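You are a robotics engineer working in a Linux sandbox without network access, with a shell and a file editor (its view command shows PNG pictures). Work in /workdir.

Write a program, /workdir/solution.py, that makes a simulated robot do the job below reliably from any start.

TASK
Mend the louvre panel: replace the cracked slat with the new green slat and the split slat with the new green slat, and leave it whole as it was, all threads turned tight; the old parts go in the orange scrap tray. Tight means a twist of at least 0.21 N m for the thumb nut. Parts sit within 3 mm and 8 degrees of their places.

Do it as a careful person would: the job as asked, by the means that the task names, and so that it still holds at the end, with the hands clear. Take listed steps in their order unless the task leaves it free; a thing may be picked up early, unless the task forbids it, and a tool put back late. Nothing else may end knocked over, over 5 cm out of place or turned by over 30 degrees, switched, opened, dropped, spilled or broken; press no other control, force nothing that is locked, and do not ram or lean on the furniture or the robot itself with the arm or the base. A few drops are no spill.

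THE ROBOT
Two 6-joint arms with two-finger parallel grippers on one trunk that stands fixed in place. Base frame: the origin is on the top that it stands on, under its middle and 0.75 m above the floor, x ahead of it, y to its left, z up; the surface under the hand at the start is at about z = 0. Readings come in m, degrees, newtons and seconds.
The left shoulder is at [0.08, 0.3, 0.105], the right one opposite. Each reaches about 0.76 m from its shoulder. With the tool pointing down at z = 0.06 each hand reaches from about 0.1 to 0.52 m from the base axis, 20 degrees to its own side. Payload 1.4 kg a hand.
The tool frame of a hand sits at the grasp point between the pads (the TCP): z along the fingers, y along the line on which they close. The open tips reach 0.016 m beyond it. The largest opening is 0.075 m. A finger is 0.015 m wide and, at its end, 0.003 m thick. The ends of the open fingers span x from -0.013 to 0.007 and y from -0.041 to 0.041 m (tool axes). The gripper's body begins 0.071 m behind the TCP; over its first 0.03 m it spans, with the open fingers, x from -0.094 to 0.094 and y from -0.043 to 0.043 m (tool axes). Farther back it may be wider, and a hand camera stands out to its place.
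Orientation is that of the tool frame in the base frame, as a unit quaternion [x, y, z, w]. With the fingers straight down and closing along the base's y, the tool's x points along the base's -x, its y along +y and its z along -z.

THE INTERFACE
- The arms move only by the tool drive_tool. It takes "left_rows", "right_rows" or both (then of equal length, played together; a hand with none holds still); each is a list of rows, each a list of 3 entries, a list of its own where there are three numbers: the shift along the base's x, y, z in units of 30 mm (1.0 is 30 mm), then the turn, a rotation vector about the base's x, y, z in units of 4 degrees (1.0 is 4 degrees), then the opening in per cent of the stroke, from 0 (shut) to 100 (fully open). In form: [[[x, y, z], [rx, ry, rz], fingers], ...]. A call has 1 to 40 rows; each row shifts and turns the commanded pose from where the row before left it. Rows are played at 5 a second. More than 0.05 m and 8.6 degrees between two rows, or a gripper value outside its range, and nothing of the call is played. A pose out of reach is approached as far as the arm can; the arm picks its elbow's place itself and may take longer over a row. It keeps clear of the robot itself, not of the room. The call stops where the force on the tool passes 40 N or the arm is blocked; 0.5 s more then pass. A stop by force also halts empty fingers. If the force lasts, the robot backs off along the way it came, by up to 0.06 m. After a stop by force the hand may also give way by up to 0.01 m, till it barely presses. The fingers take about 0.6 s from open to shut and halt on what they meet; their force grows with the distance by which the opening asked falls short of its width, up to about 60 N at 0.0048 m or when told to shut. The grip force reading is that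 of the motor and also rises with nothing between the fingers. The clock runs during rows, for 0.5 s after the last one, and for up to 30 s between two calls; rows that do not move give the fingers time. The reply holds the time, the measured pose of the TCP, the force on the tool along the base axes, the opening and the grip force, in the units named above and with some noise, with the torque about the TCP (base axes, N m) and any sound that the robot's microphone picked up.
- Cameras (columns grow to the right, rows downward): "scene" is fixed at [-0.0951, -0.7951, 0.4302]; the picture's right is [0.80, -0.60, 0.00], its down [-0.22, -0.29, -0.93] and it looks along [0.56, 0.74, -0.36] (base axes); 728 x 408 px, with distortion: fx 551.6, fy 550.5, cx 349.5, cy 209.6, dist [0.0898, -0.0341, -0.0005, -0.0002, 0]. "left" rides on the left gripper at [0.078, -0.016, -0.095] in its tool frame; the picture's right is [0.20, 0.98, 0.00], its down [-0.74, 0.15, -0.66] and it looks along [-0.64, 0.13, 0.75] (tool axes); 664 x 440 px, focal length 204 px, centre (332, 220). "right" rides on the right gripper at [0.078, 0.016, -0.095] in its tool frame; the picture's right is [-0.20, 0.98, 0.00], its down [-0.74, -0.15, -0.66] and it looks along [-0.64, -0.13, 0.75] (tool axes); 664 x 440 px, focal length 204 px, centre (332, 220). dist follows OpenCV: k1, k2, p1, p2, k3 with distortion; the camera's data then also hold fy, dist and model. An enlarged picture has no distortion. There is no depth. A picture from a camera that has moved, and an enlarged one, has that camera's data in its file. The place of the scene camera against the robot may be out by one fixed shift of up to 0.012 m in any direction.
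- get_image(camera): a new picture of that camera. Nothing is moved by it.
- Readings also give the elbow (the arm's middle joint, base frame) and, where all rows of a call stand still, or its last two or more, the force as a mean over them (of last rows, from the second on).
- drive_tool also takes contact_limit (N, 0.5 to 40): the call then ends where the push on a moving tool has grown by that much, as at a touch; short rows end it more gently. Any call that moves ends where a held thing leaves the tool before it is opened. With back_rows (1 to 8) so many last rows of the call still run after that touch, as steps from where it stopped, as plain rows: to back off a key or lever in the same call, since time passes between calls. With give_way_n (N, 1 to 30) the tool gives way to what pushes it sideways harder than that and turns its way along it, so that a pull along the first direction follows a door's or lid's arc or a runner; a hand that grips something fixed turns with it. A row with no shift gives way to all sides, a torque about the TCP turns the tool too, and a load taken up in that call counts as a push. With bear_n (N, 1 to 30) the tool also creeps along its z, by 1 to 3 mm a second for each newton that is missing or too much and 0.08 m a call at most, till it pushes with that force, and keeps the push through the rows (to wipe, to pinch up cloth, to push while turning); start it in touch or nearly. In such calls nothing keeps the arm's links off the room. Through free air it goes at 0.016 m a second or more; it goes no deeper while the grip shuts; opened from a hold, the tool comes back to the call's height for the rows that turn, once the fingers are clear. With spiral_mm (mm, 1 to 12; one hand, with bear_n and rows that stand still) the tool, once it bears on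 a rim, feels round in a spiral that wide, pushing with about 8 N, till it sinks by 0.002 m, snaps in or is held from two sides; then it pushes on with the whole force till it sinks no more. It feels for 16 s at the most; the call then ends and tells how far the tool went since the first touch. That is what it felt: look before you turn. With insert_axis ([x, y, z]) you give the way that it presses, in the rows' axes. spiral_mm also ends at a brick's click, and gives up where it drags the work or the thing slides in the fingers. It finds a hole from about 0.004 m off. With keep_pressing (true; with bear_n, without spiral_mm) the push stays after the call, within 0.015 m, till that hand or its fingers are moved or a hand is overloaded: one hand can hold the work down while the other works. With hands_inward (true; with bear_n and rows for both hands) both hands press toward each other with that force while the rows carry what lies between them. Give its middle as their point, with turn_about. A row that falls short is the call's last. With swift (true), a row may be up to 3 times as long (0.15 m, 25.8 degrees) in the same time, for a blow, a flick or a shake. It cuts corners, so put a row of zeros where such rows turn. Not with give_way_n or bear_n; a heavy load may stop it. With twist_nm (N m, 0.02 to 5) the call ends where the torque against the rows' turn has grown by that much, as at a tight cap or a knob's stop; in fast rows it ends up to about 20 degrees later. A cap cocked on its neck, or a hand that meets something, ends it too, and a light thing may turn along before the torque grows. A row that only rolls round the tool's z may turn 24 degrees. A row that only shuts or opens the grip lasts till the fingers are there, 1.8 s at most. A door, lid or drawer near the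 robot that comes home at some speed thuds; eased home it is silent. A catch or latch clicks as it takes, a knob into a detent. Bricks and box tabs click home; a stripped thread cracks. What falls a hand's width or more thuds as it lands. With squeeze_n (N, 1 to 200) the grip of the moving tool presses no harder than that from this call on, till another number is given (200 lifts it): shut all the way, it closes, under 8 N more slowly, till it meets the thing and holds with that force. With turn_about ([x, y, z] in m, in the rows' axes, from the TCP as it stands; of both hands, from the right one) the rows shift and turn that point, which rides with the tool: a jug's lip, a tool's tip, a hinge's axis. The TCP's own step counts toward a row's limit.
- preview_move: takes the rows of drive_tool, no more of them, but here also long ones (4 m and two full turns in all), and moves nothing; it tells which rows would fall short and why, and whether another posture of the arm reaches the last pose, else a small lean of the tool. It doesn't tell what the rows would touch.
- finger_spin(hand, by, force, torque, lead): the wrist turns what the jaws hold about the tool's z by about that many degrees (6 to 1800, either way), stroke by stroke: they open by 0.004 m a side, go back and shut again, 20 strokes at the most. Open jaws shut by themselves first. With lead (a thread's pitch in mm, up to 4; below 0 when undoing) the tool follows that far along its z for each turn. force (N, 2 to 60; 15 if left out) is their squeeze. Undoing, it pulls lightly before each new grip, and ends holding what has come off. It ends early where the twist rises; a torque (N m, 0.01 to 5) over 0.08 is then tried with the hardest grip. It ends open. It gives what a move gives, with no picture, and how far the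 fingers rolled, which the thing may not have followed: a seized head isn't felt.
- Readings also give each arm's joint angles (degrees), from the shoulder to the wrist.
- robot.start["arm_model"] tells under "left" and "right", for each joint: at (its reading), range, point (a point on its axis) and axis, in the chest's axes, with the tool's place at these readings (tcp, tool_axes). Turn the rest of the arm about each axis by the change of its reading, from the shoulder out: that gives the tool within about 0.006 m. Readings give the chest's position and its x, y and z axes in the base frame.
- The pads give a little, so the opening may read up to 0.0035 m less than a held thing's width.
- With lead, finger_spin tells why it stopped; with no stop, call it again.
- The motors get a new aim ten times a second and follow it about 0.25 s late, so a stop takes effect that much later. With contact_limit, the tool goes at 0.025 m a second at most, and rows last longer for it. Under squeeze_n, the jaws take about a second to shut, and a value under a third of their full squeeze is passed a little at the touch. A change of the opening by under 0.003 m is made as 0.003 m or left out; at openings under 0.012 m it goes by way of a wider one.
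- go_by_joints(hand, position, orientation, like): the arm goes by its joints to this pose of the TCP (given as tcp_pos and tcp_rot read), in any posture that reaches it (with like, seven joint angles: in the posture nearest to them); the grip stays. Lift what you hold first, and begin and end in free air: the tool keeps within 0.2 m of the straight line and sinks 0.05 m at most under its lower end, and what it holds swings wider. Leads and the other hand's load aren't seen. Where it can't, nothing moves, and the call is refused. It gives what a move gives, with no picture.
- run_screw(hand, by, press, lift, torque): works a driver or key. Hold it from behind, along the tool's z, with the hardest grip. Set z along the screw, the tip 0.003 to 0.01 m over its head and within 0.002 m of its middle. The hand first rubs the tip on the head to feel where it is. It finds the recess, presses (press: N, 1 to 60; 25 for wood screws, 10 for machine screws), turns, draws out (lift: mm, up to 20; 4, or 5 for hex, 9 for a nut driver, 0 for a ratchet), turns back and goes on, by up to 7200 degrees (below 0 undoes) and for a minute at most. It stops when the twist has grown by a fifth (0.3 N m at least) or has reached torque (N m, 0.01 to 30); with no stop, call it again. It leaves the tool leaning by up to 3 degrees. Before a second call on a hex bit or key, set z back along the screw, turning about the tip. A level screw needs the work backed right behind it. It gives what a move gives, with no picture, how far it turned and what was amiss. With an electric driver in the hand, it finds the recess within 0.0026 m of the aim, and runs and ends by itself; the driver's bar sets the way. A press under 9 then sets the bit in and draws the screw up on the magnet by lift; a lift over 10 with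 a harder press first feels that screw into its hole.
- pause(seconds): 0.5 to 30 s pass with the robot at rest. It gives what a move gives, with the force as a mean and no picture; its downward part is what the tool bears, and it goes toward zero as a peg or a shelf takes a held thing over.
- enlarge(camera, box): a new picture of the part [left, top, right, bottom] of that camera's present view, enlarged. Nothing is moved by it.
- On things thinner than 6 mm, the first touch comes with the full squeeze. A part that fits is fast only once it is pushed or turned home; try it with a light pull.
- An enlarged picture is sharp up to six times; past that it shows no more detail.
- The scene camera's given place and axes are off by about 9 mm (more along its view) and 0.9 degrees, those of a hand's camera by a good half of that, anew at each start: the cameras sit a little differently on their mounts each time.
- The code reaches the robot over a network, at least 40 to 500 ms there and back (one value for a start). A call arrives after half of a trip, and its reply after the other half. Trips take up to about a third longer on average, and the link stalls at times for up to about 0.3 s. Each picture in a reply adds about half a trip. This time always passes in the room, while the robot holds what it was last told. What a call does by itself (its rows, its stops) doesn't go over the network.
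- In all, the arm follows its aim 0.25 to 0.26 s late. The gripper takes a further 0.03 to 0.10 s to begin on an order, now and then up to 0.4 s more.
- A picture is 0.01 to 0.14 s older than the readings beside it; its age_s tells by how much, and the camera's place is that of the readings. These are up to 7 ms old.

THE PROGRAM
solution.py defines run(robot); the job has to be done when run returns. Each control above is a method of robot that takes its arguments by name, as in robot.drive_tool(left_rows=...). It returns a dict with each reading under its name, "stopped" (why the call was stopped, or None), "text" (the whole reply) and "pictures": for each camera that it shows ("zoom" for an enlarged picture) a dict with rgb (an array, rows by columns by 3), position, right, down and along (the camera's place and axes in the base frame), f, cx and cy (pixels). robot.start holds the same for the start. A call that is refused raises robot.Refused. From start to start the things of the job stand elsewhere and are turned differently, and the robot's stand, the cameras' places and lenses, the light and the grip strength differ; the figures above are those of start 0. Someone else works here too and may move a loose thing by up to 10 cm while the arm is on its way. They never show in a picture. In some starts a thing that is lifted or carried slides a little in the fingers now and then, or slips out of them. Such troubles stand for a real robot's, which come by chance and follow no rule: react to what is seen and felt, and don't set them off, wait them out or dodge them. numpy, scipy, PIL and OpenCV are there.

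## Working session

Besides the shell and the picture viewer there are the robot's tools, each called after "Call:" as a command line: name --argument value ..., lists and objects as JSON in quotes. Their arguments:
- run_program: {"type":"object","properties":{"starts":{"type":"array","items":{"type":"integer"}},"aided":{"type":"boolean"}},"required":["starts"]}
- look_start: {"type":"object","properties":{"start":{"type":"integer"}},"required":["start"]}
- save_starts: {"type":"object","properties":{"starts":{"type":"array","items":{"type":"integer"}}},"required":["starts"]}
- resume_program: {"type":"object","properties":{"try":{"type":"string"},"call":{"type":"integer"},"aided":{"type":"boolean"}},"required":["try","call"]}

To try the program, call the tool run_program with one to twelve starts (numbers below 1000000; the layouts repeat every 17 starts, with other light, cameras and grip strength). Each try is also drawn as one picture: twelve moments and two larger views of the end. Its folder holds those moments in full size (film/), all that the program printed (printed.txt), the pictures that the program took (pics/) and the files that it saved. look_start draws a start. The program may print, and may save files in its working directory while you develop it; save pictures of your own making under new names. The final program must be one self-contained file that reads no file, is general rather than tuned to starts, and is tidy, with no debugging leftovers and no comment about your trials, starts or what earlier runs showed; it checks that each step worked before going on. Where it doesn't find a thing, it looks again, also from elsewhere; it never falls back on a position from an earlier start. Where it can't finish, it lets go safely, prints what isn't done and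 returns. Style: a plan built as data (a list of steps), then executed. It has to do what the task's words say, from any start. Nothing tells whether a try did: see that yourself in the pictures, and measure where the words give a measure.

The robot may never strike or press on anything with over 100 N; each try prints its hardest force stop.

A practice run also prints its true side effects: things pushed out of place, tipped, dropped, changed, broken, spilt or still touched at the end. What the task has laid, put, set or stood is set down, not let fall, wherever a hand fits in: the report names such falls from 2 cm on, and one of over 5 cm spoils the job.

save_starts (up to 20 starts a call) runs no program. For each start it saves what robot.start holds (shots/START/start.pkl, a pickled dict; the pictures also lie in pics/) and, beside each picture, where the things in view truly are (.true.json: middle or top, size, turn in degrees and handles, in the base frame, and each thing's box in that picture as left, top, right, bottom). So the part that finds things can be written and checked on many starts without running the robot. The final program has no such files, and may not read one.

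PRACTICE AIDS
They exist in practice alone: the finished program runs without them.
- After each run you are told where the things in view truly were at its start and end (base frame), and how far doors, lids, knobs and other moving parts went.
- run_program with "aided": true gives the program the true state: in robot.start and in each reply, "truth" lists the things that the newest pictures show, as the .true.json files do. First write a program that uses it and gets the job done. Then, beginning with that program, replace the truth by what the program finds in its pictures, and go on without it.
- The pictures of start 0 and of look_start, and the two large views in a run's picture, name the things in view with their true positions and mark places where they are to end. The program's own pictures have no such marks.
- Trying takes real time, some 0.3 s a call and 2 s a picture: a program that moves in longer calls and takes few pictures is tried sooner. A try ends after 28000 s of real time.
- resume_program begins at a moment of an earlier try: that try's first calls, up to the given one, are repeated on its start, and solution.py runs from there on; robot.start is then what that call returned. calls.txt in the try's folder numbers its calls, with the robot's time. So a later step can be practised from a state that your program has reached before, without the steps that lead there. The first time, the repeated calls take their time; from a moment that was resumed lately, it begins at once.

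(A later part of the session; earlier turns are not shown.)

```bash
cd /workdir; cat src/c_vision.py
```

```text
# ---------------------------------------------------------------- pictures

class View:
    """A picture of a hand camera, with the readings of its arm."""

    def __init__(self, picture, arm):
        self.arm = arm
        self.image = cv2.GaussianBlur(np.asarray(picture["rgb"], np.float32), (0, 0), 0.7)
        self.size = np.array(self.image.shape[1::-1])
        self.f, self.centre = picture["f"], np.array([picture["cx"], picture["cy"]])
        self.read = camera_pose(picture) @ inv(arm.given_mount)
        self.joints, self.opening = arm.joints, arm.opening

    @property
    def tool(self):
        return self.arm.true_pose(self.read, self.joints)

    @property
    def camera(self):
        return self.tool @ self.arm.mount

    def pixels(self, local):
        """Pixels of points that are given in the camera's frame."""
        return local[..., :2] / np.maximum(local[..., 2:], 1e-4) * self.f + self.centre

    def rays(self, pixels):
        return np.c_[(pixels - self.centre) / self.f, np.ones(len(pixels))]

    def inside(self, local, margin=4):
        pixels = self.pixels(local)
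        return (local[:, 2] > 0.02) & (pixels > margin).all(1) & (pixels < self.size - margin).all(1)

    def sample(self, pixels):
        grid = np.float32(pixels - 0.5)
        return cv2.remap(self.image, grid, None, cv2.INTER_LINEAR, borderMode=cv2.BORDER_REPLICATE)

    def hand(self):
        return moved(hand_solids(self.opening), self.tool)

    def colours(self, points, screens=()):
        """The colours at a grid of points in the room, and which of them are in sight."""
        camera = self.camera
        local = apply(inv(camera), points)
        seen = self.inside(local.reshape(-1, 3))
        rays = points.reshape(-1, 3)[seen] - camera[:3, 3]
        seen[seen] = cast(self.hand() + list(screens), camera[:3, 3], rays)[0] > 0.995
        return self.sample(self.pixels(local)), seen.reshape(points.shape[:-1])


def camera_pose(picture):
    T = shift(*picture["position"])
    T[:3, :3] = Rotation.from_matrix(np.c_[picture["right"], picture["down"], picture["along"]]).as_matrix()
    return T


def greenness(rgb):
    return (rgb[..., 1] - rgb[..., 0]) / (rgb[..., 1] + rgb[..., 0] + 20)


def hue(rgb):
    red, green, blue = np.moveaxis(rgb, -1, 0)
    return np.degrees(np.arctan2(np.sqrt(3) * (green - blue), 2 * red - green - blue))


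def is_green(rgb):
    return np.clip(greenness(rgb) / 0.1, -1, 1)


# ---------------------------------------------------------------- coarse search in a view from above

def search(view, tell, patches, height, yaws=(0,), around=(0.3, 0.0), reach=0.5, cell=0.003, count=1):
    """The best places [(score, pose)] of a flat pattern at a height.

    tell(colours) is +1 on the thing's colour and -1 elsewhere. The pattern is a list of
    (half length in x, half length in y, expected value), each painted over the one before.
    """
    radius = int(np.hypot(*patches[0][:2]) / cell) + 1
    steps = np.arange(-int(reach / cell) - radius, int(reach / cell) + radius + 1) * cell
    x, y = np.meshgrid(around[0] + steps, around[1] + steps, indexing="ij")
    colours, seen = view.colours(np.dstack([x, y, np.full_like(x, height)]))
    plan = np.float32(tell(colours) * seen)
    u, v = np.mgrid[-radius:radius + 1, -radius:radius + 1] * cell
    scores = []
    for yaw in np.radians(yaws):
        a, b = u * np.cos(yaw) + v * np.sin(yaw), v * np.cos(yaw) - u * np.sin(yaw)
        pattern = np.zeros(u.shape, np.float32)
        for half_x, half_y, value in patches:
            pattern[(np.abs(a) <= half_x) & (np.abs(b) <= half_y)] = value
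        for side in (pattern > 0, pattern < 0):
            pattern[side] /= 2 * side.sum()
        scores.append(cv2.matchTemplate(plan, pattern, cv2.TM_CCORR))
    best, best_yaw = np.max(scores, 0), np.argmax(scores, 0)
    x, y = x[radius:-radius, radius:-radius], y[radius:-radius, radius:-radius]
    found = []
    for _ in range(count):
        k = np.unravel_index(best.argmax(), best.shape)
        found.append((float(best[k]), flat(x[k], y[k], yaws[best_yaw[k]])))
        best[np.hypot(x - x[k], y - y[k]) < 0.03] = -1
    return found


# ---------------------------------------------------------------- fitting a model to the edges in pictures

def model_edges(view, solids, others, pose):
    """Points on the visible edges of a model, their pixels and normals, and the side that is green."""
    to_camera = inv(view.camera) @ pose
    eye = inv(to_camera)[:3, 3]
    points, tangents, owners = [], [], []
    for k, solid in enumerate(solids):
        faces_eye = solid.normals @ eye > solid.offsets
        for a, b, f, g, smooth in solid.edges:
            if faces_eye[f] != faces_eye[g] or (faces_eye[f] and not smooth):
                start, along = solid.corners[a], solid.corners[b] - solid.corners[a]
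                length = np.linalg.norm(along) / np.linalg.norm(start + along / 2 - eye) * view.f
                n = int(np.clip(round(length / 5), 1, 150))
                points.append(start + (np.arange(n)[:, None] + 0.5) / n * along)
                tangents += [along] * n
                owners += [k] * n
    points, tangents, owners = np.vstack(points), np.array(tangents), np.array(owners)
    keep = view.inside(apply(to_camera, points))
    points, tangents, owners = points[keep], tangents[keep] @ to_camera[:3, :3].T, owners[keep]
    local = apply(to_camera, points)
    pixels = view.pixels(local)
    along = tangents[:, :2] * local[:, 2:] - local[:, :2] * tangents[:, 2:]
    normals = along[:, ::-1] * [1, -1] / (np.linalg.norm(along, axis=1)[:, None] + 1e-12)

    scene = solids + moved(view.hand() + list(others), inv(pose))
    colours = np.array([s.colour for s in scene] + [PLAIN])
    (depth_a, hit_a, face_a), (depth_b, hit_b, face_b) = [
        cast(scene, eye, view.rays(pixels + 0.8 * s * normals) @ to_camera[:3, :3]) for s in both(1)]
    slack = 1.5 * MM + 4 * local[:, 2] / view.f
    keep = ((hit_a == owners) | (hit_b == owners)) & (np.minimum(depth_a, depth_b) > local[:, 2] - slack)
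    keep &= (colours[hit_a] != HAND) & (colours[hit_b] != HAND)
    keep &= (np.abs(depth_a - depth_b) > slack) | ((face_a * face_b).sum(1) < 0.85) | (colours[hit_a] != colours[hit_b])
    green_side = (colours[hit_b] == GREEN).astype(int) - (colours[hit_a] == GREEN)
    return points[keep], pixels[keep], normals[keep], green_side[keep]


def picture_edges(view, pixels, normals, green_side, reach):
    """Offsets and strengths of the three clearest edges across each model edge point."""
    steps = np.arange(-reach - 1.5, reach + 1.51, 0.5)
    across = pixels[:, None] + steps[None, :, None] * normals[:, None]
    along = (normals[:, ::-1] * [-1, 1])[:, None]
    profile = np.mean([view.sample(across + a * along) for a in (-1.5, 0, 1.5)], 0)
    slope = np.linalg.norm(profile[:, 2:] - profile[:, :-2], axis=2)
    before, here, after = slope[:, :-2], slope[:, 1:-1], slope[:, 2:]
    peak = (here > before) & (here >= after)
    offsets = steps[2:-2] + peak * 0.25 * (after - before) / (np.abs(2 * here - before - after) + 1e-6)
    contrast = here / np.sqrt(profile[:, 2:-2].mean(2) + 10)
    green = np.pad(greenness(profile), ((0, 0), (2, 2)), mode="edge")
    agrees = np.clip((green[:, 8:] - green[:, :-8]) * green_side[:, None] / 0.2, 0, 1)
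    strength = peak * np.clip((contrast - 0.2) / 0.8, 0, 1) * np.where(green_side[:, None] != 0, agrees, 0.6)
    order = np.argsort(-strength - 1e-4 * here * peak, axis=1)[:, :3]
    return np.take_along_axis(offsets, order, 1), np.take_along_axis(strength, order, 1)


def fit(views, solids, guess, spread, others=(), reaches=(6, 3, 1.5)):
    """The pose of a model that fits the views, and the share of its edges that is found there.

    The share is that of the worst supported direction of motion, so it is low for a half match.
    spread: how far the pose may lie from the guess, along and about its own axes (mm, degrees).
    reaches: how far edges are looked for in each round (mm).
    """
    prior = np.diag(np.r_[np.array(spread[:3]) * MM, np.radians(spread[3:])] ** -2.0)
    pose, share = guess, 0.0
    for reach_mm in reaches:
        measured = []
        for view in views:
            points, pixels, normals, green_side = model_edges(view, solids, others, pose)
            keep = (green_side != 0) | (reach_mm < 5) | (np.count_nonzero(green_side) < 30)
            if keep.sum() >= 8:
                points, pixels, normals, green_side = points[keep], pixels[keep], normals[keep], green_side[keep]
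                to_camera = inv(view.camera)
                reach = max(2.5, round(reach_mm * MM * view.f / np.median(apply(to_camera @ pose, points)[:, 2])))
                telling = (green_side != 0) | (np.count_nonzero(green_side) < 30)
                measured.append((view, to_camera, reach, points, pixels, normals, telling,
                                 *picture_edges(view, pixels, normals, green_side, reach)))
        if not measured:
            return pose, 0.0
        for narrowing in np.geomspace(0.7, 0.15, 6):
            H, b = prior.copy(), -prior @ to_twist(inv(guess) @ pose)
            expected, found = prior.copy(), prior.copy()
            for view, to_camera, reach, points, pixels, normals, telling, offsets, strengths in measured:
                sigma = max(reach * narrowing, 0.6)
                local = apply(to_camera @ pose, points)
                misses = offsets - ((view.pixels(local) - pixels) * normals).sum(1)[:, None]
                weights = strengths / (1 + (misses / sigma) ** 2) ** 2
                pick = np.arange(len(points)), weights.argmax(1)
                pull = np.c_[normals, -(normals * local[:, :2]).sum(1) / local[:, 2]] * view.f / local[:, 2:]
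                pull = pull @ (to_camera @ pose)[:3, :3]
                J = np.c_[pull, np.cross(points, pull)]
                weight = weights[pick] / max(sigma, 1.5) ** 2
                H += J.T @ (J * weight[:, None])
                b += J.T @ (weight * misses[pick])
                near = np.abs(misses[pick]) < np.maximum(1.5, MM * view.f / local[:, 2])
                near &= telling & (strengths[pick] > 0.1)
                expected += J[telling].T @ J[telling]
                found += J[near].T @ J[near]
            pose = pose @ from_twist(np.linalg.solve(H, b))
        share = float(np.linalg.eigvals(np.linalg.solve(expected, found)).real.min())
    return pose, share
```

```bash
cd /workdir; cat src/d_arm.py
```

```text
# ---------------------------------------------------------------- an arm

JOINTS = [0, 1, 3, 4, 5, 6]
STROKE = 0.075
STILL = np.zeros(6)
TIP_MARK = (0.0060, 0.0016, 0.0145)


class Arm:
    """One arm. Poses given to it and by it are true ones: its calibration corrects the readings."""

    def __init__(self, robot, side):
        self.robot, self.side = robot, side
        start = robot.start
        model, chest = start["arm_model"][side], np.array(start["chest position"])
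        self.model_joints = np.radians(model["at"])[JOINTS]
        self.limits = np.radians(model["range"])[JOINTS]
        self.pivots = np.array(model["point"])[JOINTS] + chest
        self.axes = np.array(model["axis"])[JOINTS]
        self.model_tool = shift(*(np.array(model["tcp"]) + chest))
        self.model_tool[:3, :3] = Rotation.from_matrix(np.transpose(model["tool_axes"])).as_matrix()
        self.note(start)
        self.given_mount = self.mount = inv(self.read) @ camera_pose(start["pictures"][side])
        self.errors = np.zeros(12)
        self.fingers = 100.0

    def note(self, reply):
        side = self.side
        self.read = shift(*reply[side + "_tcp_pos"])
        self.read[:3, :3] = Rotation.from_quat(reply[side + "_tcp_rot"]).as_matrix()
        self.joints = np.radians(reply[side + "_joint angles"])[JOINTS]
        self.opening = reply[side + "_opening"]
        self.force = np.array(reply.get(side + "_mean force", reply[side + "_ft_force"]))
        return reply

    # kinematics

    def forward(self, joints):
        """The tool's pose and the Jacobian at these joint angles."""
        T, pivots, axes = np.eye(4), [], []
        turns = Rotation.from_rotvec(self.axes * (joints - self.model_joints)[:, None]).as_matrix()
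        for pivot, axis, R in zip(self.pivots, self.axes, turns):
            pivots.append(apply(T, pivot))
            axes.append(T[:3, :3] @ axis)
            T = T @ np.r_[np.c_[R, pivot - R @ pivot], [[0, 0, 0, 1]]]
        T = T @ self.model_tool
        return T, np.c_[np.cross(axes, T[:3, 3] - pivots), axes].T

    def solve(self, goal):
        """Joint angles that come nearest to a pose, position first, and the pose that they give."""
        joints, scale = self.joints.copy(), np.repeat([1, 0.05], 3)
        low, high = self.limits.T + np.radians([[1], [-1]])
        for _ in range(60):
            T, J = self.forward(joints)
            miss, J = gap(T, goal) * scale, J * scale[:, None]
            pull = J.T @ miss
            J = J * ~((joints <= low) & (pull < 0) | (joints >= high) & (pull > 0))
            step = np.linalg.solve(J.T @ J + 1e-5 * np.eye(6), J.T @ miss)
            if np.abs(step).max() < 2e-4:
                break
            joints = np.clip(joints + step * min(1, 0.3 / np.abs(step).max()), low, high)
        return joints, T

    def correction(self, joints):
        """The motion from the read pose to the true one: each joint has an offset and a slope."""
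        true_joints = joints + self.errors[:6] + self.errors[6:] * (joints - self.model_joints)
        return self.forward(true_joints)[0] @ inv(self.forward(joints)[0])

    def true_pose(self, read, joints):
        return self.correction(joints) @ read

    def read_pose(self, true):
        """What the readings will be at a true pose."""
        read = true
        for _ in range(2):
            read = inv(self.correction(self.solve(read)[0])) @ true
        return read

    def aim(self, true):
        """The readings to aim at for a true pose, or for the nearest one in reach."""
        read = self.read_pose(true)
        nearest = self.solve(read)[1]
        return read if distance(read, nearest) < 0.5 * MM else nearest

    @property
    def tool(self):
        return self.true_pose(self.read, self.joints)

    def reaches(self, goal):
        read = self.read_pose(goal)
        return distance(read, self.solve(read)[1]) < 0.5 * MM

    # motion

    def row(self, step=STILL, fingers=None):
        fingers = self.fingers if fingers is None else fingers
        return [list(step[:3] / 0.03), list(np.degrees(step[3:]) / 4), fingers]

    def drive(self, rows, **options):
        return self.note(self.robot.drive_tool(**{self.side + "_rows": rows}, **options))

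    def head_for(self, read_goal, pace, gain=1.0, **options):
        step = gap(self.read, read_goal) * gain
        n = max(np.linalg.norm(step[:3]) / pace, np.linalg.norm(step[3:]) / np.radians(8), 1)
        n = min(int(np.ceil(n)), 39)
        return self.drive([self.row(step / n)] * n + [self.row()], **options)

    def move(self, goal, within=5 * MM, pace=0.025):
        """Go straight to a pose through free air and settle there."""
        read_goal = self.aim(goal)
        for attempt in range(3 if within > MM else 6):
            reply = self.head_for(read_goal, pace, 1.0 if attempt < 2 else 0.6)
            if reply["stopped"]:
                raise Failed(f"the {self.side} arm was stopped on its way: {reply['stopped']}")
            if distance(self.read, read_goal) < within:
                break

    def feel_to(self, goal, limit=4.0, pace=2 * MM):
        """Go slowly toward a pose; tell whether something stands in the way."""
        read_goal = self.aim(goal)
        for _ in range(6):
            before = self.read
            if not self.head_for(read_goal, pace, contact_limit=limit)["stopped"]:
                return False
            if np.linalg.norm(gap(before, self.read)[:3]) < MM:
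                break
        return True

    def set_fingers(self, opening, **options):
        self.fingers = float(np.clip(100 * opening / STROKE, 0, 100))
        self.drive([self.row()] * 2, **options)

    def rows_through(self, poses, fingers):
        reads = [self.read_pose(pose) for pose in poses]
        return [self.row(gap(a, b), fingers) for a, b in zip(reads, reads[1:])]

    # seeing

    def look(self):
        view = View(self.robot.get_image(camera=self.side)["pictures"][self.side], self)
        self.read, self.plain_view = view.read, view
        return view

    def zoom(self, points, margin=12):
        """An enlarged picture of these points in the room."""
        plain = self.plain_view
        pixels = plain.pixels(apply(inv(self.tool @ self.mount), points))
        low, high = pixels.min(0) - margin, pixels.max(0) + margin
        half = plain.size / 2 * np.clip(((high - low) / plain.size).max(), 1 / 6, 1)
        middle = np.clip((low + high) / 2, half, plain.size - half)
        window = [int(round(v)) for v in (*(middle - half), *(middle + half))]
        return View(self.robot.enlarge(camera=self.side, box=window)["pictures"]["zoom"], self)

    def tip_marks(self, opening):
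        x, y, z = TIP_MARK
        return np.array([(x, s * (opening / 2 + y), z) for s in both(1)])

    def find_tips(self, view):
        """Pixels of the two fingertips against the bare table."""
        marks = apply(inv(self.mount), self.tip_marks(view.opening))
        image = view.image
        warmth = image[..., 0] - image[..., 2]
        tips = []
        for pixel, scale in zip(view.pixels(marks), view.f / marks[:, 2]):
            half = int(0.014 * scale)
            u, v = np.maximum(pixel.astype(int) - half, 0)
            window = warmth[v:v + 2 * half, u:u + 2 * half]
            table, finger = np.median(window[:4]), np.percentile(window, 2)
            dark = window < (table + finger) / 2
            labels = cv2.connectedComponents(np.uint8(dark))[1]
            rim = labels[-1][labels[-1] > 0]
            if table - finger < 25 or not len(rim):
                return None
            rows, columns = np.nonzero(labels == np.bincount(rim).argmax())
            top = rows < rows.min() + 1.4 * MM * scale
            tips.append((u + columns[top].mean() + 0.5, v + rows[top].mean() + 0.5))
        return np.array(tips)

    def calibrate_mount(self):
        """Find where the camera sits on the hand from the fingertips at two openings."""
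        self.look()
        sightings = []
        for opening in (0.03, STROKE):
            self.set_fingers(opening)
            view = self.zoom(apply(self.tool, self.tip_marks(STROKE)), margin=30)
            tips = self.find_tips(view)
            if tips is None:
                return False
            sightings.append((view, tips))

        def mount(x):
            return shift(*x[:3]) @ self.given_mount @ from_twist(np.r_[0, 0, 0, x[3:]])

        def misses(x):
            seen = [view.pixels(apply(inv(mount(x)), self.tip_marks(view.opening))) - tips for view, tips in sightings]
            return np.r_[np.ravel(seen), x[:3] / 0.006, x[3:] / np.radians(0.3)]

        result = least_squares(misses, np.zeros(6), x_scale=0.01)
        if np.abs(result.fun[:8]).max() > 2.0:
            return False
        self.mount = mount(result.x)
        return True

    def calibrate_joints(self, sightings):
        """Find the joint errors from [(view, pose of one still, level thing in that view's camera)]."""
        first = sightings[0][0].camera @ sightings[0][1]
        spread = np.radians(np.repeat([2.5, 0.5], 6))

        def misses(x):
            self.errors = x[3:]
            thing = flat(x[0], x[1], np.degrees(x[2]))
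            out = [gap(view.tool, thing @ inv(seen) @ inv(self.mount)) for view, seen in sightings]
            return np.r_[np.ravel(out / np.repeat([0.8 * MM, np.radians(0.2)], 3)), x[3:] / spread]

        start = np.r_[first[:2, 3], np.radians(heading(first)), self.errors]
        result = least_squares(misses, start, x_scale=0.01, loss="soft_l1", f_scale=1.5)
        misfit = np.sqrt(np.mean(misses(result.x) ** 2))
        return flat(*result.x[:2], np.degrees(result.x[2])), misfit
```

```bash
cd /workdir; cat src/e_job.py src/f_plan.py; cat mk.py dev/hooks.py dev/run.py dev/off.py
```

```text
# ---------------------------------------------------------------- the job

NEAR, FAR = -1, 1
SEATS = {**{("nut", s): shift(s * STUD_X, 0, STRIP_TOP) for s in both(1)},
         **{("strip", s): shift(s * STUD_X, 0, RAIL_TOP) for s in both(1)},
         **{("slat", i): shift(0, y, SLAT_Z) for i, y in enumerate(SLAT_Y)}}
SOLIDS = {"nut": nut_solids(), "strip": strip_solids(), "slat": slat_solids()}
FRAME_PATTERN = [(0.125, 0.17, -1), (0.105, 0.15, 1), (0.075, 0.124, 0)]
OVERVIEWS = [flat(0.28, -0.17, 0, 0.16), flat(0.24, -0.25, 0, 0.18), flat(0.27, -0.08, 20, 0.16)]
GOOD_FIT = 0.4
CLEAR = 0.105
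NUT_GRIP, NUT_GAP, PITCH = 0.0225, 0.038, MM


class Job:
    def __init__(self, robot):
        self.right, self.left = Arm(robot, "right"), Arm(robot, "left")
        self.frame = None
        self.seated = set(SEATS)
        self.lying = {}

    # the frame

    def panel(self, without=()):
        return frame_solids() + [solid for part in sorted(self.seated - set(without))
                                 for solid in moved(SOLIDS[part[0]], SEATS[part])]

    def travel(self, arm, goal, within=5 * MM):
        """Go up, across and down to a pose."""
        height = max(CLEAR, min(arm.tool[2, 3], goal[2, 3]))
        if arm.tool[2, 3] < height - 0.01:
            arm.move(at_height(arm.tool, height), within=0.02)
        if goal[2, 3] < height - 0.01:
            arm.move(at_height(goal, height), within=0.02)
        arm.move(goal, within)

    def find_frame(self):
        """Look for the frame from above; return the view that shows it."""
        for viewpoint in OVERVIEWS:
            self.travel(self.right, viewpoint @ DOWN, within=0.02)
            view = self.right.look()
            (_, guess), = search(view, is_green, FRAME_PATTERN, STRIP_TOP, np.arange(-44, 45, 4), (0.33, -0.17), 0.2)
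            pose, share = fit([view], self.panel(), guess, (20, 20, 20, 5, 5, 5), reaches=(15, 8, 3, 1.5))
            if share > GOOD_FIT:
                self.frame = pose
                return view
        raise Failed("the frame is not to be seen")

    def sight_frame(self, without=(), others=()):
        """Bring the frame's pose up to date from where the hand is; False if it has been moved."""
        pose, share = fit([self.right.look()], self.panel(without), level(self.frame), (5, 5, 3, 1, 1, 3), others)
        if share > GOOD_FIT:
            self.frame = pose
        return share > GOOD_FIT

    def hover(self, place, within=3 * MM):
        """Go to a pose that is given in the frame's axes, and see the frame from there."""
        for _ in range(3):
            self.travel(self.right, level(self.frame) @ place, within)
            if self.sight_frame():
                return
            self.find_frame()
        raise Failed("the frame does not stay in sight")

    def calibrate(self):
        arm = self.right
        view = self.find_frame()
        sightings = [(view, inv(view.camera) @ self.frame)]
        for x, y in ((-0.04, -0.225), (-0.04, 0.21), (0.03, -0.24)):
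            self.travel(arm, level(self.frame) @ flat(x, y, 0, 0.07) @ DOWN, within=0.02)
            if arm.calibrate_mount():
                break
        else:
            raise Failed("the fingertips are not to be seen")
        self.frame, misfit = arm.calibrate_joints(sightings)
        for x, y, z, yaw, roll in ((-0.09, -0.02, 0.11, -20, 0), (-0.08, 0, 0.11, 90, 0), (0.07, 0, 0.10, 80, 0),
                                   (0.07, 0, 0.10, 0, 0), (0, 0.10, 0.12, 0, 35), (0, -0.06, 0.12, 0, 35),
                                   (-0.04, 0.08, 0.14, 0, 0)):
            self.travel(arm, self.frame @ flat(x, y, yaw, z) @ turn(x=roll) @ DOWN, within=0.02)
            view = arm.look()
            pose, share = fit([view], self.panel(), self.frame, (10, 10, 10, 3, 3, 3), reaches=(10, 5, 3, 1.5))
            if share > GOOD_FIT:
                sightings.append((view, inv(view.camera) @ pose))
                self.frame, misfit = arm.calibrate_joints(sightings)
        print(misfit, np.degrees(arm.errors).round(2), fmt6(gap(arm.given_mount, arm.mount)))

    # nuts

    def over_stud(self, side, height, yaw):
        return self.frame @ flat(side * STUD_X, 0, yaw, STRIP_TOP + height) @ DOWN

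    def stroke(self, side, height, yaws, rise):
        """Grip the nut, turn it between two yaws, let go and turn back."""
        arm, (first, last) = self.right, yaws
        arm.move(self.over_stud(side, height, first), within=1.2 * MM, pace=5 * MM)
        path = [self.over_stud(side, height + rise * u, first + (last - first) * u) for u in np.linspace(0, 1, 11)]
        back = [self.over_stud(side, height + rise, yaw) for yaw in np.linspace(last, first, 9)]
        reply = arm.drive([arm.row(fingers=0), *arm.rows_through(path, 0), arm.row(fingers=0), arm.row(),
                           *arm.rows_through(back, arm.fingers), arm.row()], swift=True)
        if reply["stopped"]:
            raise Failed("the hand was stopped while it turned a nut: " + reply["stopped"])

    def take_off_nut(self, side):
        arm, nut = self.right, ("nut", side)
        arm.set_fingers(NUT_GAP)
        self.hover(flat(side * STUD_X, 0, -45, 0.085) @ DOWN)
        rise = 0.0
        for count in range(1, 25):
            self.stroke(side, NUT_GRIP + rise, (-45, 135), PITCH / 2)
            rise = min(rise + PITCH / 2, 6 * MM)
            if count % 3 == 1:
                screen = cylinder(side * STUD_X, 0, 0.016, (STRIP_TOP, 0.06), HAND).moved(self.frame)
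                self.sight_frame([nut], [screen])
            if count >= 13:
                arm.move(self.over_stud(side, NUT_GRIP + rise, -45), within=MM)
                arm.set_fingers(0)
                if not arm.feel_to(self.over_stud(side, NUT_GRIP + rise + 0.012, -45), limit=5):
                    break
                arm.set_fingers(NUT_GAP)
        self.seated.remove(nut)
        spot = flat(0.17, 0.02 + 0.025 * side, 50)
        self.travel(arm, spot @ shift(z=NUT_GRIP + 0.008) @ DOWN, within=2 * MM)
        arm.feel_to(spot @ shift(z=NUT_GRIP - 0.005) @ DOWN, pace=MM)
        arm.set_fingers(0.045)
        self.lying[nut] = spot

    def take_off_strip(self, side):
        a, strip = self.right, ("strip", side)
        a.set_fingers(NUT_GAP)
        G = lambda z: self.frame @ flat(side * STUD_X, -0.012, 90, z) @ DOWN
        self.hover(flat(side * STUD_X, -0.012, 90, 0.085) @ DOWN)
        a.move(G(0.06), within=MM)
        self.sight_frame()
        if a.feel_to(G(0.046)):
            raise Failed("blocked")
        F = self.frame
        a.move(G(.046),within=.0008); rep(a,F,'at')
        v=a.look(); a.zoom(apply(F,[(side*STUD_X-.02,-.03,.03),(side*STUD_X+.02,.01,.05)]))
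        a.set_fingers(0); rep(a,F,'shut')
        for z in (.058,.075):
            t=a.feel_to(G(z),limit=6); rep(a,F,'lift %s'%t)
            if t: raise Failed("stuck")
            v=a.look(); print(truth('strip'),truth('frame'))
        a.zoom(apply(F,[(side*STUD_X-.02,-.02,.03),(side*STUD_X+.02,.02,.07)]))
        a.zoom(apply(F,[(side*STUD_X-.02,-.15,.03),(side*STUD_X+.02,-.12,.07)]))
        self.seated.remove(strip)
        a.move(G(.10),within=.005)
        a.move(flat(.31,-.25,90,.11)@DOWN,within=.01)
        a.move(flat(.31,-.3,0,.11)@DOWN,within=.01)
        P=flat(.30,-.425+.027*side,0)
        a.move(P@shift(z=.10)@DOWN,within=.005)
        v=a.look()
        a.move(P@shift(z=.028)@DOWN,within=.002,pace=.01); rep(a,np.eye(4),'over')
        t=a.feel_to(P@shift(z=.012)@DOWN,limit=3,pace=.001); rep(a,np.eye(4),'down %s'%t)
        a.set_fingers(.038); v=a.look(); print(truth('strip'))
        a.move(P@shift(z=.11)@DOWN,within=.01); v=a.look()

    def photos(self):
        a = self.right
        a.set_fingers(.075)
        self.hover(flat(-.04,0,0,.13)@DOWN)
        F=level(self.frame)
        for p,yaw,roll,Z in (((.06,0,.10),0,0,[(.09,-.06),(.09,.02),(.09,.06)]),((-.09,-.02,.10),0,0,[(-.09,-.06),(-.09,0.02),(-.09,-.135)]),((.07,-.08,.09),90,0,[(.09,-.06),(.09,-.135),(.09,-.1)]),((-.07,-.02,.09),90,0,[(-.09,-.06),(-.09,-.135),(-.09,0)]),((.07,.1,.09),-30,0,[(.09,.06),(.09,.135)]),((0,0,.13),0,35,[(.09,.06),(-.09,0.06)])):
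            self.travel(a,F@flat(p[0],p[1],yaw,p[2])@turn(x=roll)@DOWN,within=.01)
            self.sight_frame()
            for x,y in Z: a.zoom(apply(F,[(x-.02,y-.02,.015),(x+.02,y+.02,.04)]),margin=4)


PLAN = [
    ("calibrate the right arm", Job.calibrate),
    ("take off the near nut", Job.take_off_nut, NEAR),
    ("take off the far nut", Job.take_off_nut, FAR),
    ("take off the near strip", Job.take_off_strip, NEAR),
    ("take off the far strip", Job.take_off_strip, FAR),
    ("photos", Job.photos),
]
"""mk.py [run call] [last=N] [extra.py]: build a development solution.py"""
import sys,glob,base64,ast
a=sys.argv[1:]; last=[x for x in a if x.startswith('last=')]; extra=[x for x in a if x.endswith('.py')]; a=[x for x in a if x not in last+extra]
res=None
if a: res=(int(a[1]),base64.b64encode(open(f'runs/{a[0]}/state_{int(a[1]):04d}.pkl','rb').read()).decode())
s=''.join(open(f).read() for f in sorted(glob.glob('src/*.py')))+'\n'+open('dev/hooks.py').read()+''.join(open(f).read() for f in extra)+f'RESUME={res!r}\nLAST={last[0][5:] if last else None}\n'+open('dev/run.py').read()
ast.parse(s); open('solution.py','w').write(s)
import pickle, time
np.set_printoptions(precision=4,suppress=True,linewidth=170)
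DEV={'n':0,'truth':None,'calls':0}
LOG=open('log.txt','w')
class Spy:
    def __init__(s,robot):
        s._r=robot; s.start=dict(robot.start); s.start['pictures']={**{k:dict(position=[0,0,0],right=[1,0,0],down=[0,1,0],along=[0,0,1]) for k in('left','right')},**s.start.get('pictures',{})}; DEV['last']=s.start; DEV['clock']=s.start['clock']; s.Refused=robot.Refused; DEV['truth']=robot.start.get('truth')
    def __getattr__(s,k):
        f=getattr(s._r,k)
        def g(**a):
            r=f(**a); DEV['calls']+=1
            if r.get('truth'): DEV['truth']=r['truth']
            if 'clock' in r: DEV['clock']=r['clock']
            skip=('left_','right_','clock','chest','taken','right joints','left joints')
            ls=[l for l in r['text'].split('\n') if not l.startswith(skip) and 'f, cx and cy' not in l and l.strip()]
            ls=[l.replace('the force on the tool changed by as much as was asked; the commanded pose now lies on the row\'s line, as far along as the tool got','TOUCH') for l in ls]
            if k=='drive_tool':
                sd='right' if 'right_rows' in a else 'left'
                LOG.write('#%d t=%.1f %s n=%d %s pos %s F %s T %s open %.1f grip %.0f %s\n'%(DEV['calls'],r['clock'],sd,len(a[sd+'_rows']),{x:y for x,y in a.items() if 'rows' not in x},np.round(np.array(r[sd+'_tcp_pos'])*1000,1),r[sd+'_ft_force'],r[sd+'_torque'],r[sd+'_opening']*1000,r[sd+'_grasp_force'],' | '.join(ls))); LOG.flush()
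            if ls: print('   #%d %s %s'%(DEV['calls'],k,' | '.join(ls)[:500]))
            if k in('get_image','enlarge'): DEV['rgb']=list(r['pictures'].values())[0]['rgb']
            DEV['last']=r
            return r
        return g
_vinit=View.__init__
def _vi(self,picture,arm):
    _vinit(self,picture,arm); self.n=DEV['calls']; self.truth=DEV['truth']
    d=dict(png=cv2.imencode('.png',np.asarray(picture['rgb'])[...,::-1])[1].tobytes(),pic={k:v for k,v in picture.items() if k!='rgb'},side=arm.side,joints=arm.joints,opening=arm.opening,errors=arm.errors,mount=arm.mount,given=arm.given_mount,truth=DEV['truth'])
    pickle.dump(d,open('v%04d.pkl'%self.n,'wb'))
View.__init__=_vi
def fmt(T):
    t=to_twist(T); return '[%.1f %.1f %.1f | %.2f %.2f %.2f]'%(*(t[:3]*1000),*np.degrees(t[3:]))
def fmt6(t): return '[%.1f %.1f %.1f | %.2f %.2f %.2f]'%(*(t[:3]*1000),*np.degrees(t[3:]))
def truth(name):
    return [(t['centre'],t['yaw'],t['tilt']) for t in (DEV['truth'] or []) if name in t['name'] and 'centre' in t]
def overlay(view,solids,pose,others=(),sc=2):
    im=cv2.resize(np.uint8(view.image),None,fx=sc,fy=sc,interpolation=cv2.INTER_CUBIC)
    _,px,_,g=model_edges(view,solids,others,pose)
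    for (u,v),s in zip(px*sc,g): cv2.circle(im,(int(u),int(v)),1,(255,255,255) if s else (255,0,255),-1)
    return im
_fit=fit
def fit(views,solids,guess,spread,others=(),**k):
    pose,share=_fit(views,solids,guess,spread,others,**k)
    if DEV.get('quiet'): return pose,share
    print('   fit',[v.n for v in views],len(solids),fmt(pose),'moved',fmt(inv(guess)@pose),'%.2f'%share)
    for v in views:
        DEV['n']+=1
        cv2.imwrite('f%04d_%03d.jpg'%(v.n,DEV['n']),overlay(v,solids,pose,others)[...,::-1],[1,85])
    return pose,share
def whole(nuts=(-1,1),strips=(-1,1),slats=range(6)):
    S=frame_solids()
    for i in slats: S+=moved(slat_solids(),shift(0,SLAT_Y[i],SLAT_Z))
    for s in strips: S+=moved(strip_solids(),shift(s*STUD_X,0,RAIL_TOP))
    for s in nuts: S+=moved(nut_solids(),shift(s*STUD_X,0,STRIP_TOP))
    return S
def rows_along(a,poses,fingers):
    reads=[a.read_pose(p) for p in poses]
    return [[list(s[:3]/.03),list(np.degrees(s[3:])/4),fingers] for s in (gap(p,q) for p,q in zip(reads,reads[1:]))]
def still(f): return [[[0,0,0],[0,0,0],f]]
def restore(a,st):
    a.errors,a.mount,a.given_mount=[np.array(x) for x in st[:3]]; a.fingers=100*a.opening/STROKE
    return np.array(st[3])
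def dump(a,F): print('call',DEV['calls'],DEV['clock']); print('STATE',repr((a.errors.tolist(),a.mount.tolist(),a.given_mount.tolist(),F.tolist())))
def rep(a,F,tag=''):
    r=DEV['last']; s=a.side
    print(tag,'#%d t=%.1f tool'%(DEV['calls'],DEV['clock']),fmt(inv(F)@a.tool@inv(DOWN)),'open %.1f'%(a.opening*1000),'grip',r.get(s+'_grasp_force'),'F',a.force,'T',r.get(s+'_torque'),r.get('stopped'))
import base64
def _dump(job,k):
    st={'step':k,'job':{n:v for n,v in job.__dict__.items() if n not in('right','left')},'arms':{s:{n:v for n,v in getattr(job,s).__dict__.items() if n in('errors','mount','given_mount','fingers','calibrated')} for s in('right','left')}}
    pickle.dump(st,open('state_%04d.pkl'%DEV['calls'],'wb'))
def run(robot):
    robot=Spy(robot); job=Job(robot); first=0; t0=time.time()
    if RESUME:
        DEV['calls']=RESUME[0]; st=pickle.loads(base64.b64decode(RESUME[1])); first=st['step']; job.__dict__.update(st['job'])
        for s in st['arms']: getattr(job,s).__dict__.update(st['arms'][s])
    for k,(name,step,*args) in list(enumerate(PLAN))[first:LAST]:
        _dump(job,k); print('=== step %d %s: call %d, clock %.0f, real %.0f'%(k,name,DEV['calls'],DEV['clock'],time.time()-t0))
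        try: step(job,*args)
        except Failed as e:
            print('FAILED',e); return
    _dump(job,k+1); print('=== end: call %d, clock %.0f, real %.0f'%(DEV['calls'],DEV['clock'],time.time()-t0))
"""offline helpers: load the sources and saved views"""
import glob,pickle,sys
src=''.join(open(f).read() for f in sorted(glob.glob('/workdir/src/*.py')))
exec(compile(src,'src','exec'))
np.set_printoptions(precision=4,suppress=True,linewidth=170)
class R0:
    def __init__(s,n): s.start=pickle.load(open(f'/workdir/shots/{n%17}/start.pkl','rb'))
def load(run,n):
    d=pickle.load(open(f'/workdir/runs/{run}/v{n:04d}.pkl','rb'))
    a=Arm(R0(int(run.split('start')[1].split('_')[0])),d['side']);a.joints=d['joints'];a.opening=d['opening'];a.errors=d['errors'];a.mount=d['mount'];a.given_mount=d['given']
    rgb=cv2.imdecode(np.frombuffer(d['png'],np.uint8),1)[...,::-1].copy()
    v=View(dict(d['pic'],rgb=rgb),a);v.rgb=rgb;v.truth=d['truth'];v.n=n;a.read=v.read
    return v
def fmt(T):
    t=to_twist(T); return '[%.1f %.1f %.1f | %.2f %.2f %.2f]'%(*(t[:3]*1000),*np.degrees(t[3:]))
def fmt6(t): return '[%.1f %.1f %.1f | %.2f %.2f %.2f]'%(*(t[:3]*1000),*np.degrees(t[3:]))
def overlay(view,solids,pose,others=(),sc=2,im=None):
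    if im is None: im=cv2.resize(view.rgb,None,fx=sc,fy=sc,interpolation=cv2.INTER_CUBIC)
    _,px,_,g=model_edges(view,solids,others,pose)
    for (u,v),s in zip(px*sc,g): cv2.circle(im,(int(u),int(v)),1 if sc>1 else 0,(255,255,255) if s else (255,0,255),-1)
    return im
def save(f,im): cv2.imwrite(f,np.ascontiguousarray(im[...,::-1]))
def grid(ims,cols):
    ims=list(ims)
    while len(ims)%cols: ims.append(ims[0]*0)
    return np.vstack([np.hstack(ims[i:i+cols]) for i in range(0,len(ims),cols)])
def whole(nuts=(-1,1),strips=(-1,1),slats=range(6)):
    S=frame_solids()
    for i in slats: S+=moved(slat_solids(),shift(0,SLAT_Y[i],SLAT_Z))
    for s in strips: S+=moved(strip_solids(),shift(s*STUD_X,0,RAIL_TOP))
    for s in nuts: S+=moved(nut_solids(),shift(s*STUD_X,0,STRIP_TOP))
    return S
def rectify(v,F,cx,cy,z,half=.022,res=.0001,ticks=True):
    s=np.arange(-half,half,res)
    Y,X=np.meshgrid(cy-s,cx-s)   # up = +X, left = +Y
    P=apply(inv(v.camera)@F,np.dstack([X,Y,np.full_like(X,z)]))
    im=cv2.remap(v.rgb,np.float32(v.pixels(P)-.5),None,cv2.INTER_CUBIC)
    im=np.uint8(np.clip((im/255.)**.8*255,0,255))
    if ticks:
        for m in range(int((cx-half)*1000)+1,int((cx+half)*1000)+1):
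            r=int(round((cx+half-m/1000)/res))
            cv2.line(im,(0,r),(12 if m%5==0 else 5,r),(255,255,255),1)
            if m%5==0:
                cv2.putText(im,str(m),(14,r+4),0,.35,(255,255,0),1)
                for n in range(int((cy-half)*1000)+1,int((cy+half)*1000)+1):
                    if n%5==0: cv2.circle(im,(int(round((cy+half-n/1000)/res)),r),1,(255,0,255),-1)
        for n in range(int((cy-half)*1000)+1,int((cy+half)*1000)+1):
            c=int(round((cy+half-n/1000)/res))
            cv2.line(im,(c,0),(c,12 if n%5==0 else 5),(255,255,255),1)
            if n%5==0: cv2.putText(im,str(n),(c-10,24),0,.35,(255,255,0),1)
    return im
```

View /workdir/start0/pics/000_scene.png

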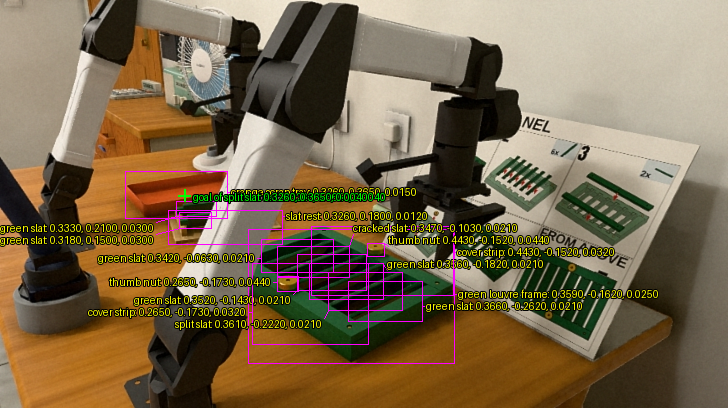

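```bash
cd /workdir; ls runs/010_start0 | head -100; ls runs/010_start0/film; cat runs/010_start0/printed.txt | cut -c1-220 | tail -90
```

```text
calls.txt
f0002_001.jpg
f0012_002.jpg
f0014_003.jpg
f0016_004.jpg
f0018_005.jpg
f0020_006.jpg
f0022_007.jpg
f0024_008.jpg
f0028_009.jpg
f0033_010.jpg
f0041_011.jpg
f0050_012.jpg
f0057_013.jpg
f0064_014.jpg
f0079_015.jpg
f0082_016.jpg
f0092_017.jpg
f0104_018.jpg
f0112_019.jpg
f0119_020.jpg
f0137_021.jpg
f0144_022.jpg
f0175_023.jpg
f0182_024.jpg
f0213_025.jpg
f0215_026.jpg
f0220_027.jpg
f0226_028.jpg
f0233_029.jpg
f0240_030.jpg
f0245_031.jpg
film
film.png
log.txt
pics
printed.txt
solution.py
state_0000.pkl
state_0024.pkl
state_0074.pkl
state_0132.pkl
state_0170.pkl
state_0210.pkl
state_0247.pkl
v0002.pkl
v0005.pkl
v0007.pkl
v0009.pkl
v0012.pkl
v0014.pkl
v0016.pkl
v0018.pkl
v0020.pkl
v0022.pkl
v0024.pkl
v0028.pkl
v0033.pkl
v0041.pkl
v0050.pkl
v0057.pkl
v0064.pkl
v0079.pkl
v0082.pkl
v0092.pkl
v0104.pkl
v0112.pkl
v0119.pkl
v0137.pkl
v0144.pkl
v0149.pkl
v0150.pkl
v0153.pkl
v0155.pkl
v0156.pkl
v0157.pkl
v0162.pkl
v0168.pkl
v0170.pkl
v0175.pkl
v0182.pkl
v0188.pkl
v0189.pkl
v0192.pkl
v0194.pkl
v0195.pkl
v0196.pkl
v0201.pkl
v0208.pkl
v0210.pkl
v0213.pkl
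v0215.pkl
v0216.pkl
v0217.pkl
v0218.pkl
v0220.pkl
v0221.pkl
v0222.pkl
v0223.pkl
v0226.pkl
00_0s.png
01_23s.png
02_45s.png
03_73s.png
04_93s.png
05_119s.png
06_141s.png
07_186s.png
08_222s.png
09_277s.png
10_325s.png
11_385s.png
=== step 0 calibrate the right arm: call 0, clock 0, real 0
   fit [2] 14 [350.3 -163.8 6.4 | -0.73 -1.28 6.30] moved [1.9 -3.1 6.4 | -0.82 -1.22 -1.70] 0.74
   fit [12] 14 [350.3 -159.4 0.1 | 0.05 -0.05 6.30] moved [0.8 -0.6 0.1 | 0.05 -0.05 -0.01] 0.71
   fit [14] 14 [348.9 -158.3 1.0 | 0.09 0.23 7.31] moved [0.4 0.7 1.0 | 0.11 0.23 -0.00] 0.53
   fit [16] 14 [349.3 -159.4 0.5 | 0.08 -0.22 6.55] moved [0.8 0.0 0.5 | 0.07 -0.23 -0.22] 0.61
   fit [18] 14 [348.8 -159.2 -0.2 | -0.04 -0.25 6.21] moved [0.3 0.7 -0.2 | -0.05 -0.25 -0.35] 0.74
   fit [20] 14 [346.4 -157.9 1.3 | -0.43 0.12 6.88] moved [-1.3 2.3 1.3 | -0.43 0.15 0.24] 0.53
   fit [22] 14 [346.9 -160.8 -0.6 | -0.24 0.58 6.59] moved [-1.6 -0.1 -0.6 | -0.21 0.59 -0.08] 0.64
   fit [24] 14 [348.8 -160.0 0.2 | 0.25 -0.02 6.77] moved [-0.3 0.5 0.2 | 0.24 -0.03 0.01] 0.71
0.7775061126547006 [-0.23 -0.05  0.47  0.6  -1.2  -0.84 -0.09  0.17 -0.    0.07  0.16  0.03] [-7.1 1.4 4.9 | 0.03 -0.02 -0.02]
=== step 1 take off the near nut: call 24, clock 31, real 31
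   fit [28] 14 [348.9 -160.5 0.7 | -0.46 -0.04 6.68] moved [-0.2 0.1 0.7 | -0.46 -0.01 -0.10] 0.71
   fit [33] 13 [348.7 -162.0 1.0 | -0.61 -0.07 6.57] moved [-0.3 -1.4 1.0 | -0.61 -0.03 -0.11] 0.64
   fit [41] 13 [348.8 -161.8 1.3 | -0.59 -0.07 6.61] moved [0.1 0.2 1.3 | -0.59 -0.04 0.03] 0.63
   fit [50] 13 [349.1 -162.1 1.2 | -0.66 -0.09 6.75] moved [0.2 -0.3 1.2 | -0.66 -0.05 0.15] 0.61
   fit [57] 13 [349.1 -162.3 1.3 | -0.68 -0.10 6.74] moved [-0.1 -0.2 1.3 | -0.68 -0.06 -0.01] 0.67
   fit [64] 13 [349.0 -162.1 1.1 | -0.47 -0.01 6.80] moved [-0.1 0.2 1.1 | -0.47 0.01 0.05] 0.68
   #72 drive_tool stopped in row 7 (right hand): TOUCH
   #73 drive_tool stopped in row 5 (right hand): TOUCH
=== step 2 take off the far nut: call 74, clock 141, real 240
   fit [79] 13 [349.1 -161.4 -0.6 | 0.24 -0.03 6.94] moved [0.2 0.6 -0.6 | 0.24 -0.05 0.15] 0.44
   fit [82] 12 [349.3 -161.4 -0.5 | 0.18 -0.39 7.08] moved [0.2 -0.1 -0.5 | 0.16 -0.40 0.14] 0.54
   fit [92] 12 [349.1 -161.5 -0.8 | 0.12 -0.23 7.11] moved [-0.2 -0.0 -0.8 | 0.11 -0.24 0.03] 0.40
   fit [104] 12 [349.3 -162.0 -0.5 | 0.17 -0.26 7.00] moved [-0.1 -0.6 -0.5 | 0.15 -0.27 -0.08] 0.42
   fit [112] 12 [348.9 -162.4 -0.9 | 0.05 -0.04 6.87] moved [-0.5 -0.3 -0.9 | 0.04 -0.05 -0.13] 0.38
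   fit [119] 12 [349.4 -162.5 -0.9 | 0.08 -0.16 6.70] moved [0.0 -0.5 -0.9 | 0.07 -0.16 -0.31] 0.43
   #122 drive_tool stopped in row 8 (right hand): TOUCH
   #128 drive_tool stopped in row 9 (right hand): TOUCH
   #129 drive_tool stopped in row 6 (right hand): TOUCH
   #130 drive_tool stopped in row 6 (right hand): TOUCH
=== step 3 take off the near strip: call 132, clock 264, real 470
   fit [137] 12 [348.9 -162.1 0.2 | -0.13 0.28 6.85] moved [-0.5 0.5 0.2 | -0.12 0.29 0.16] 0.60
   fit [144] 12 [349.1 -161.9 0.0 | -0.46 -0.09 6.77] moved [0.3 0.2 0.0 | -0.46 -0.07 -0.08] 0.56
at #148 t=282.8 tool [-89.5 -11.6 45.8 | -0.02 -0.10 89.99] open 38.3 grip 0.0 F [-0.5  1.   0. ] T [0.0, -0.01, -0.01] None
shut #151 t=284.2 tool [-90.7 -12.0 46.1 | -0.01 0.15 89.99] open 28.1 grip 60.1 F [0.1  0.01 0.09] T [-0.02, -0.01, 0.0] None
lift False #152 t=286.2 tool [-90.8 -12.5 56.8 | 0.01 0.28 89.98] open 28.1 grip 60.0 F [ 0.4 -0.2 -0.9] T [0.01, 0.01, -0.02] None
[([0.264, -0.175, 0.043], -83.0, 0), ([0.443, -0.153, 0.032], -83.0, 0)] [([0.359, -0.163, 0.025], -83.0, 0)]
lift False #154 t=289.1 tool [-90.3 -12.0 76.1 | 0.09 -0.36 89.99] open 28.1 grip 60.1 F [ 0.3 -0.8 -1. ] T [-0.01, 0.01, 0.01] None
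[([0.264, -0.174, 0.063], -83.0, 0), ([0.443, -0.153, 0.032], -83.0, 0)] [([0.359, -0.163, 0.025], -83.0, 0)]
over #163 t=299.8 tool [299.8 -453.1 27.5 | 0.01 -0.29 0.00] open 28.1 grip 60.8 F [-0.2  0.5  0.7] T [-0.02, 0.02, 0.02] None
   #164 drive_tool stopped in row 11 (right hand): TOUCH
   #165 drive_tool stopped in row 9 (right hand): TOUCH
   #166 drive_tool stopped in row 4 (right hand): TOUCH
down True #166 t=306.4 tool [301.1 -452.7 17.8 | -0.33 -0.16 -0.23] open 28.1 grip 59.8 F [-0.1  0.6 -0.3] T [-0.03, -0.01, 0.0] stopped in row 4 (right hand): the force on the tool changed by as much as was asked; the c
[([0.317, -0.453, 0.005], 180.0, 0), ([0.443, -0.153, 0.032], -83.0, 0)]
=== step 4 take off the far strip: call 170, clock 309, real 532
   fit [175] 11 [349.9 -161.9 -0.6 | 0.21 -0.12 7.00] moved [0.8 -0.1 -0.6 | 0.21 -0.14 0.23] 0.60
   fit [182] 11 [349.1 -162.0 0.0 | -0.24 -0.34 7.08] moved [-0.9 0.0 0.0 | -0.26 -0.32 0.08] 0.33
   #183 drive_tool stopped in row 9 (right hand): TOUCH
   #184 drive_tool stopped in row 2 (right hand): TOUCH
at #187 t=328.9 tool [90.5 -12.0 45.4 | 0.07 0.05 89.95] open 38.0 grip 0.1 F [0.  0.7 0. ] T [0.03, 0.0, 0.01] None
shut #190 t=330.3 tool [89.3 -12.0 45.2 | 0.21 0.29 89.94] open 28.1 grip 60.2 F [ 0.08 -0.08 -0.39] T [-0.01, 0.01, 0.0] None
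lift False #191 t=332.5 tool [90.2 -11.8 54.7 | 0.20 0.17 89.94] open 28.1 grip 60.2 F [-0.2 -1.1 -1. ] T [0.02, -0.01, 0.03] None
[([0.317, -0.453, 0.005], 180.0, 0), ([0.444, -0.152, 0.042], -83.0, 0)] [([0.36, -0.163, 0.025], -83.0, 0)]
lift False #193 t=335.6 tool [89.5 -12.0 75.2 | 0.06 -0.07 89.95] open 28.1 grip 60.0 F [ 0.6  0.3 -0.5] T [-0.03, -0.01, -0.04] None
[([0.317, -0.453, 0.005], 180.0, 0), ([0.443, -0.153, 0.062], -83.0, 0)] [([0.36, -0.163, 0.025], -83.0, 0)]
over #204 t=348.5 tool [300.2 -397.8 26.6 | 0.18 0.17 0.21] open 28.1 grip 60.2 F [ 1.  -0.8 -1.5] T [-0.02, 0.03, 0.01] None
   #205 drive_tool stopped in row 16 (right hand): TOUCH
   #206 drive_tool stopped in row 5 (right hand): TOUCH
down True #206 t=353.7 tool [300.9 -397.3 16.7 | -0.06 -0.17 0.21] open 28.1 grip 60.1 F [0.1 0.  0.2] T [-0.01, -0.01, 0.01] stopped in row 5 (right hand): the force on the tool changed by as much as was asked; the comm
[([0.317, -0.453, 0.005], 180.0, 0), ([0.318, -0.397, 0.005], -180.0, 0)]
=== step 5 photos: call 210, clock 357, real 594
   fit [213] 10 [349.2 -161.0 -0.8 | -0.14 0.11 6.86] moved [-0.6 0.9 -0.8 | -0.13 0.11 -0.15] 0.50
   fit [215] 10 [349.4 -162.4 -0.5 | -0.11 0.06 6.50] moved [-0.0 -1.4 -0.5 | -0.11 0.06 -0.36] 0.69
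   fit [220] 10 [349.4 -161.3 -0.3 | -0.01 -0.02 6.89] moved [0.1 1.1 -0.3 | -0.01 -0.02 0.39] 0.63
   fit [226] 10 [350.4 -163.5 -0.6 | -0.10 -0.69 6.80] moved [0.8 -2.3 -0.6 | -0.14 -0.69 -0.10] 0.69
   fit [233] 10 [349.9 -160.9 0.2 | 0.20 -0.01 6.97] moved [-0.2 2.7 0.2 | 0.20 -0.02 0.18] 0.38
   fit [240] 10 [349.3 -161.3 -0.5 | 0.38 -0.13 6.71] moved [-0.8 2.3 -0.5 | 0.37 -0.15 -0.09] 0.69
   fit [245] 10 [349.3 -161.9 0.2 | -0.20 0.15 6.74] moved [-0.1 -0.6 0.2 | -0.19 0.16 0.04] 0.57
=== end: call 247, clock 384, real 626
```

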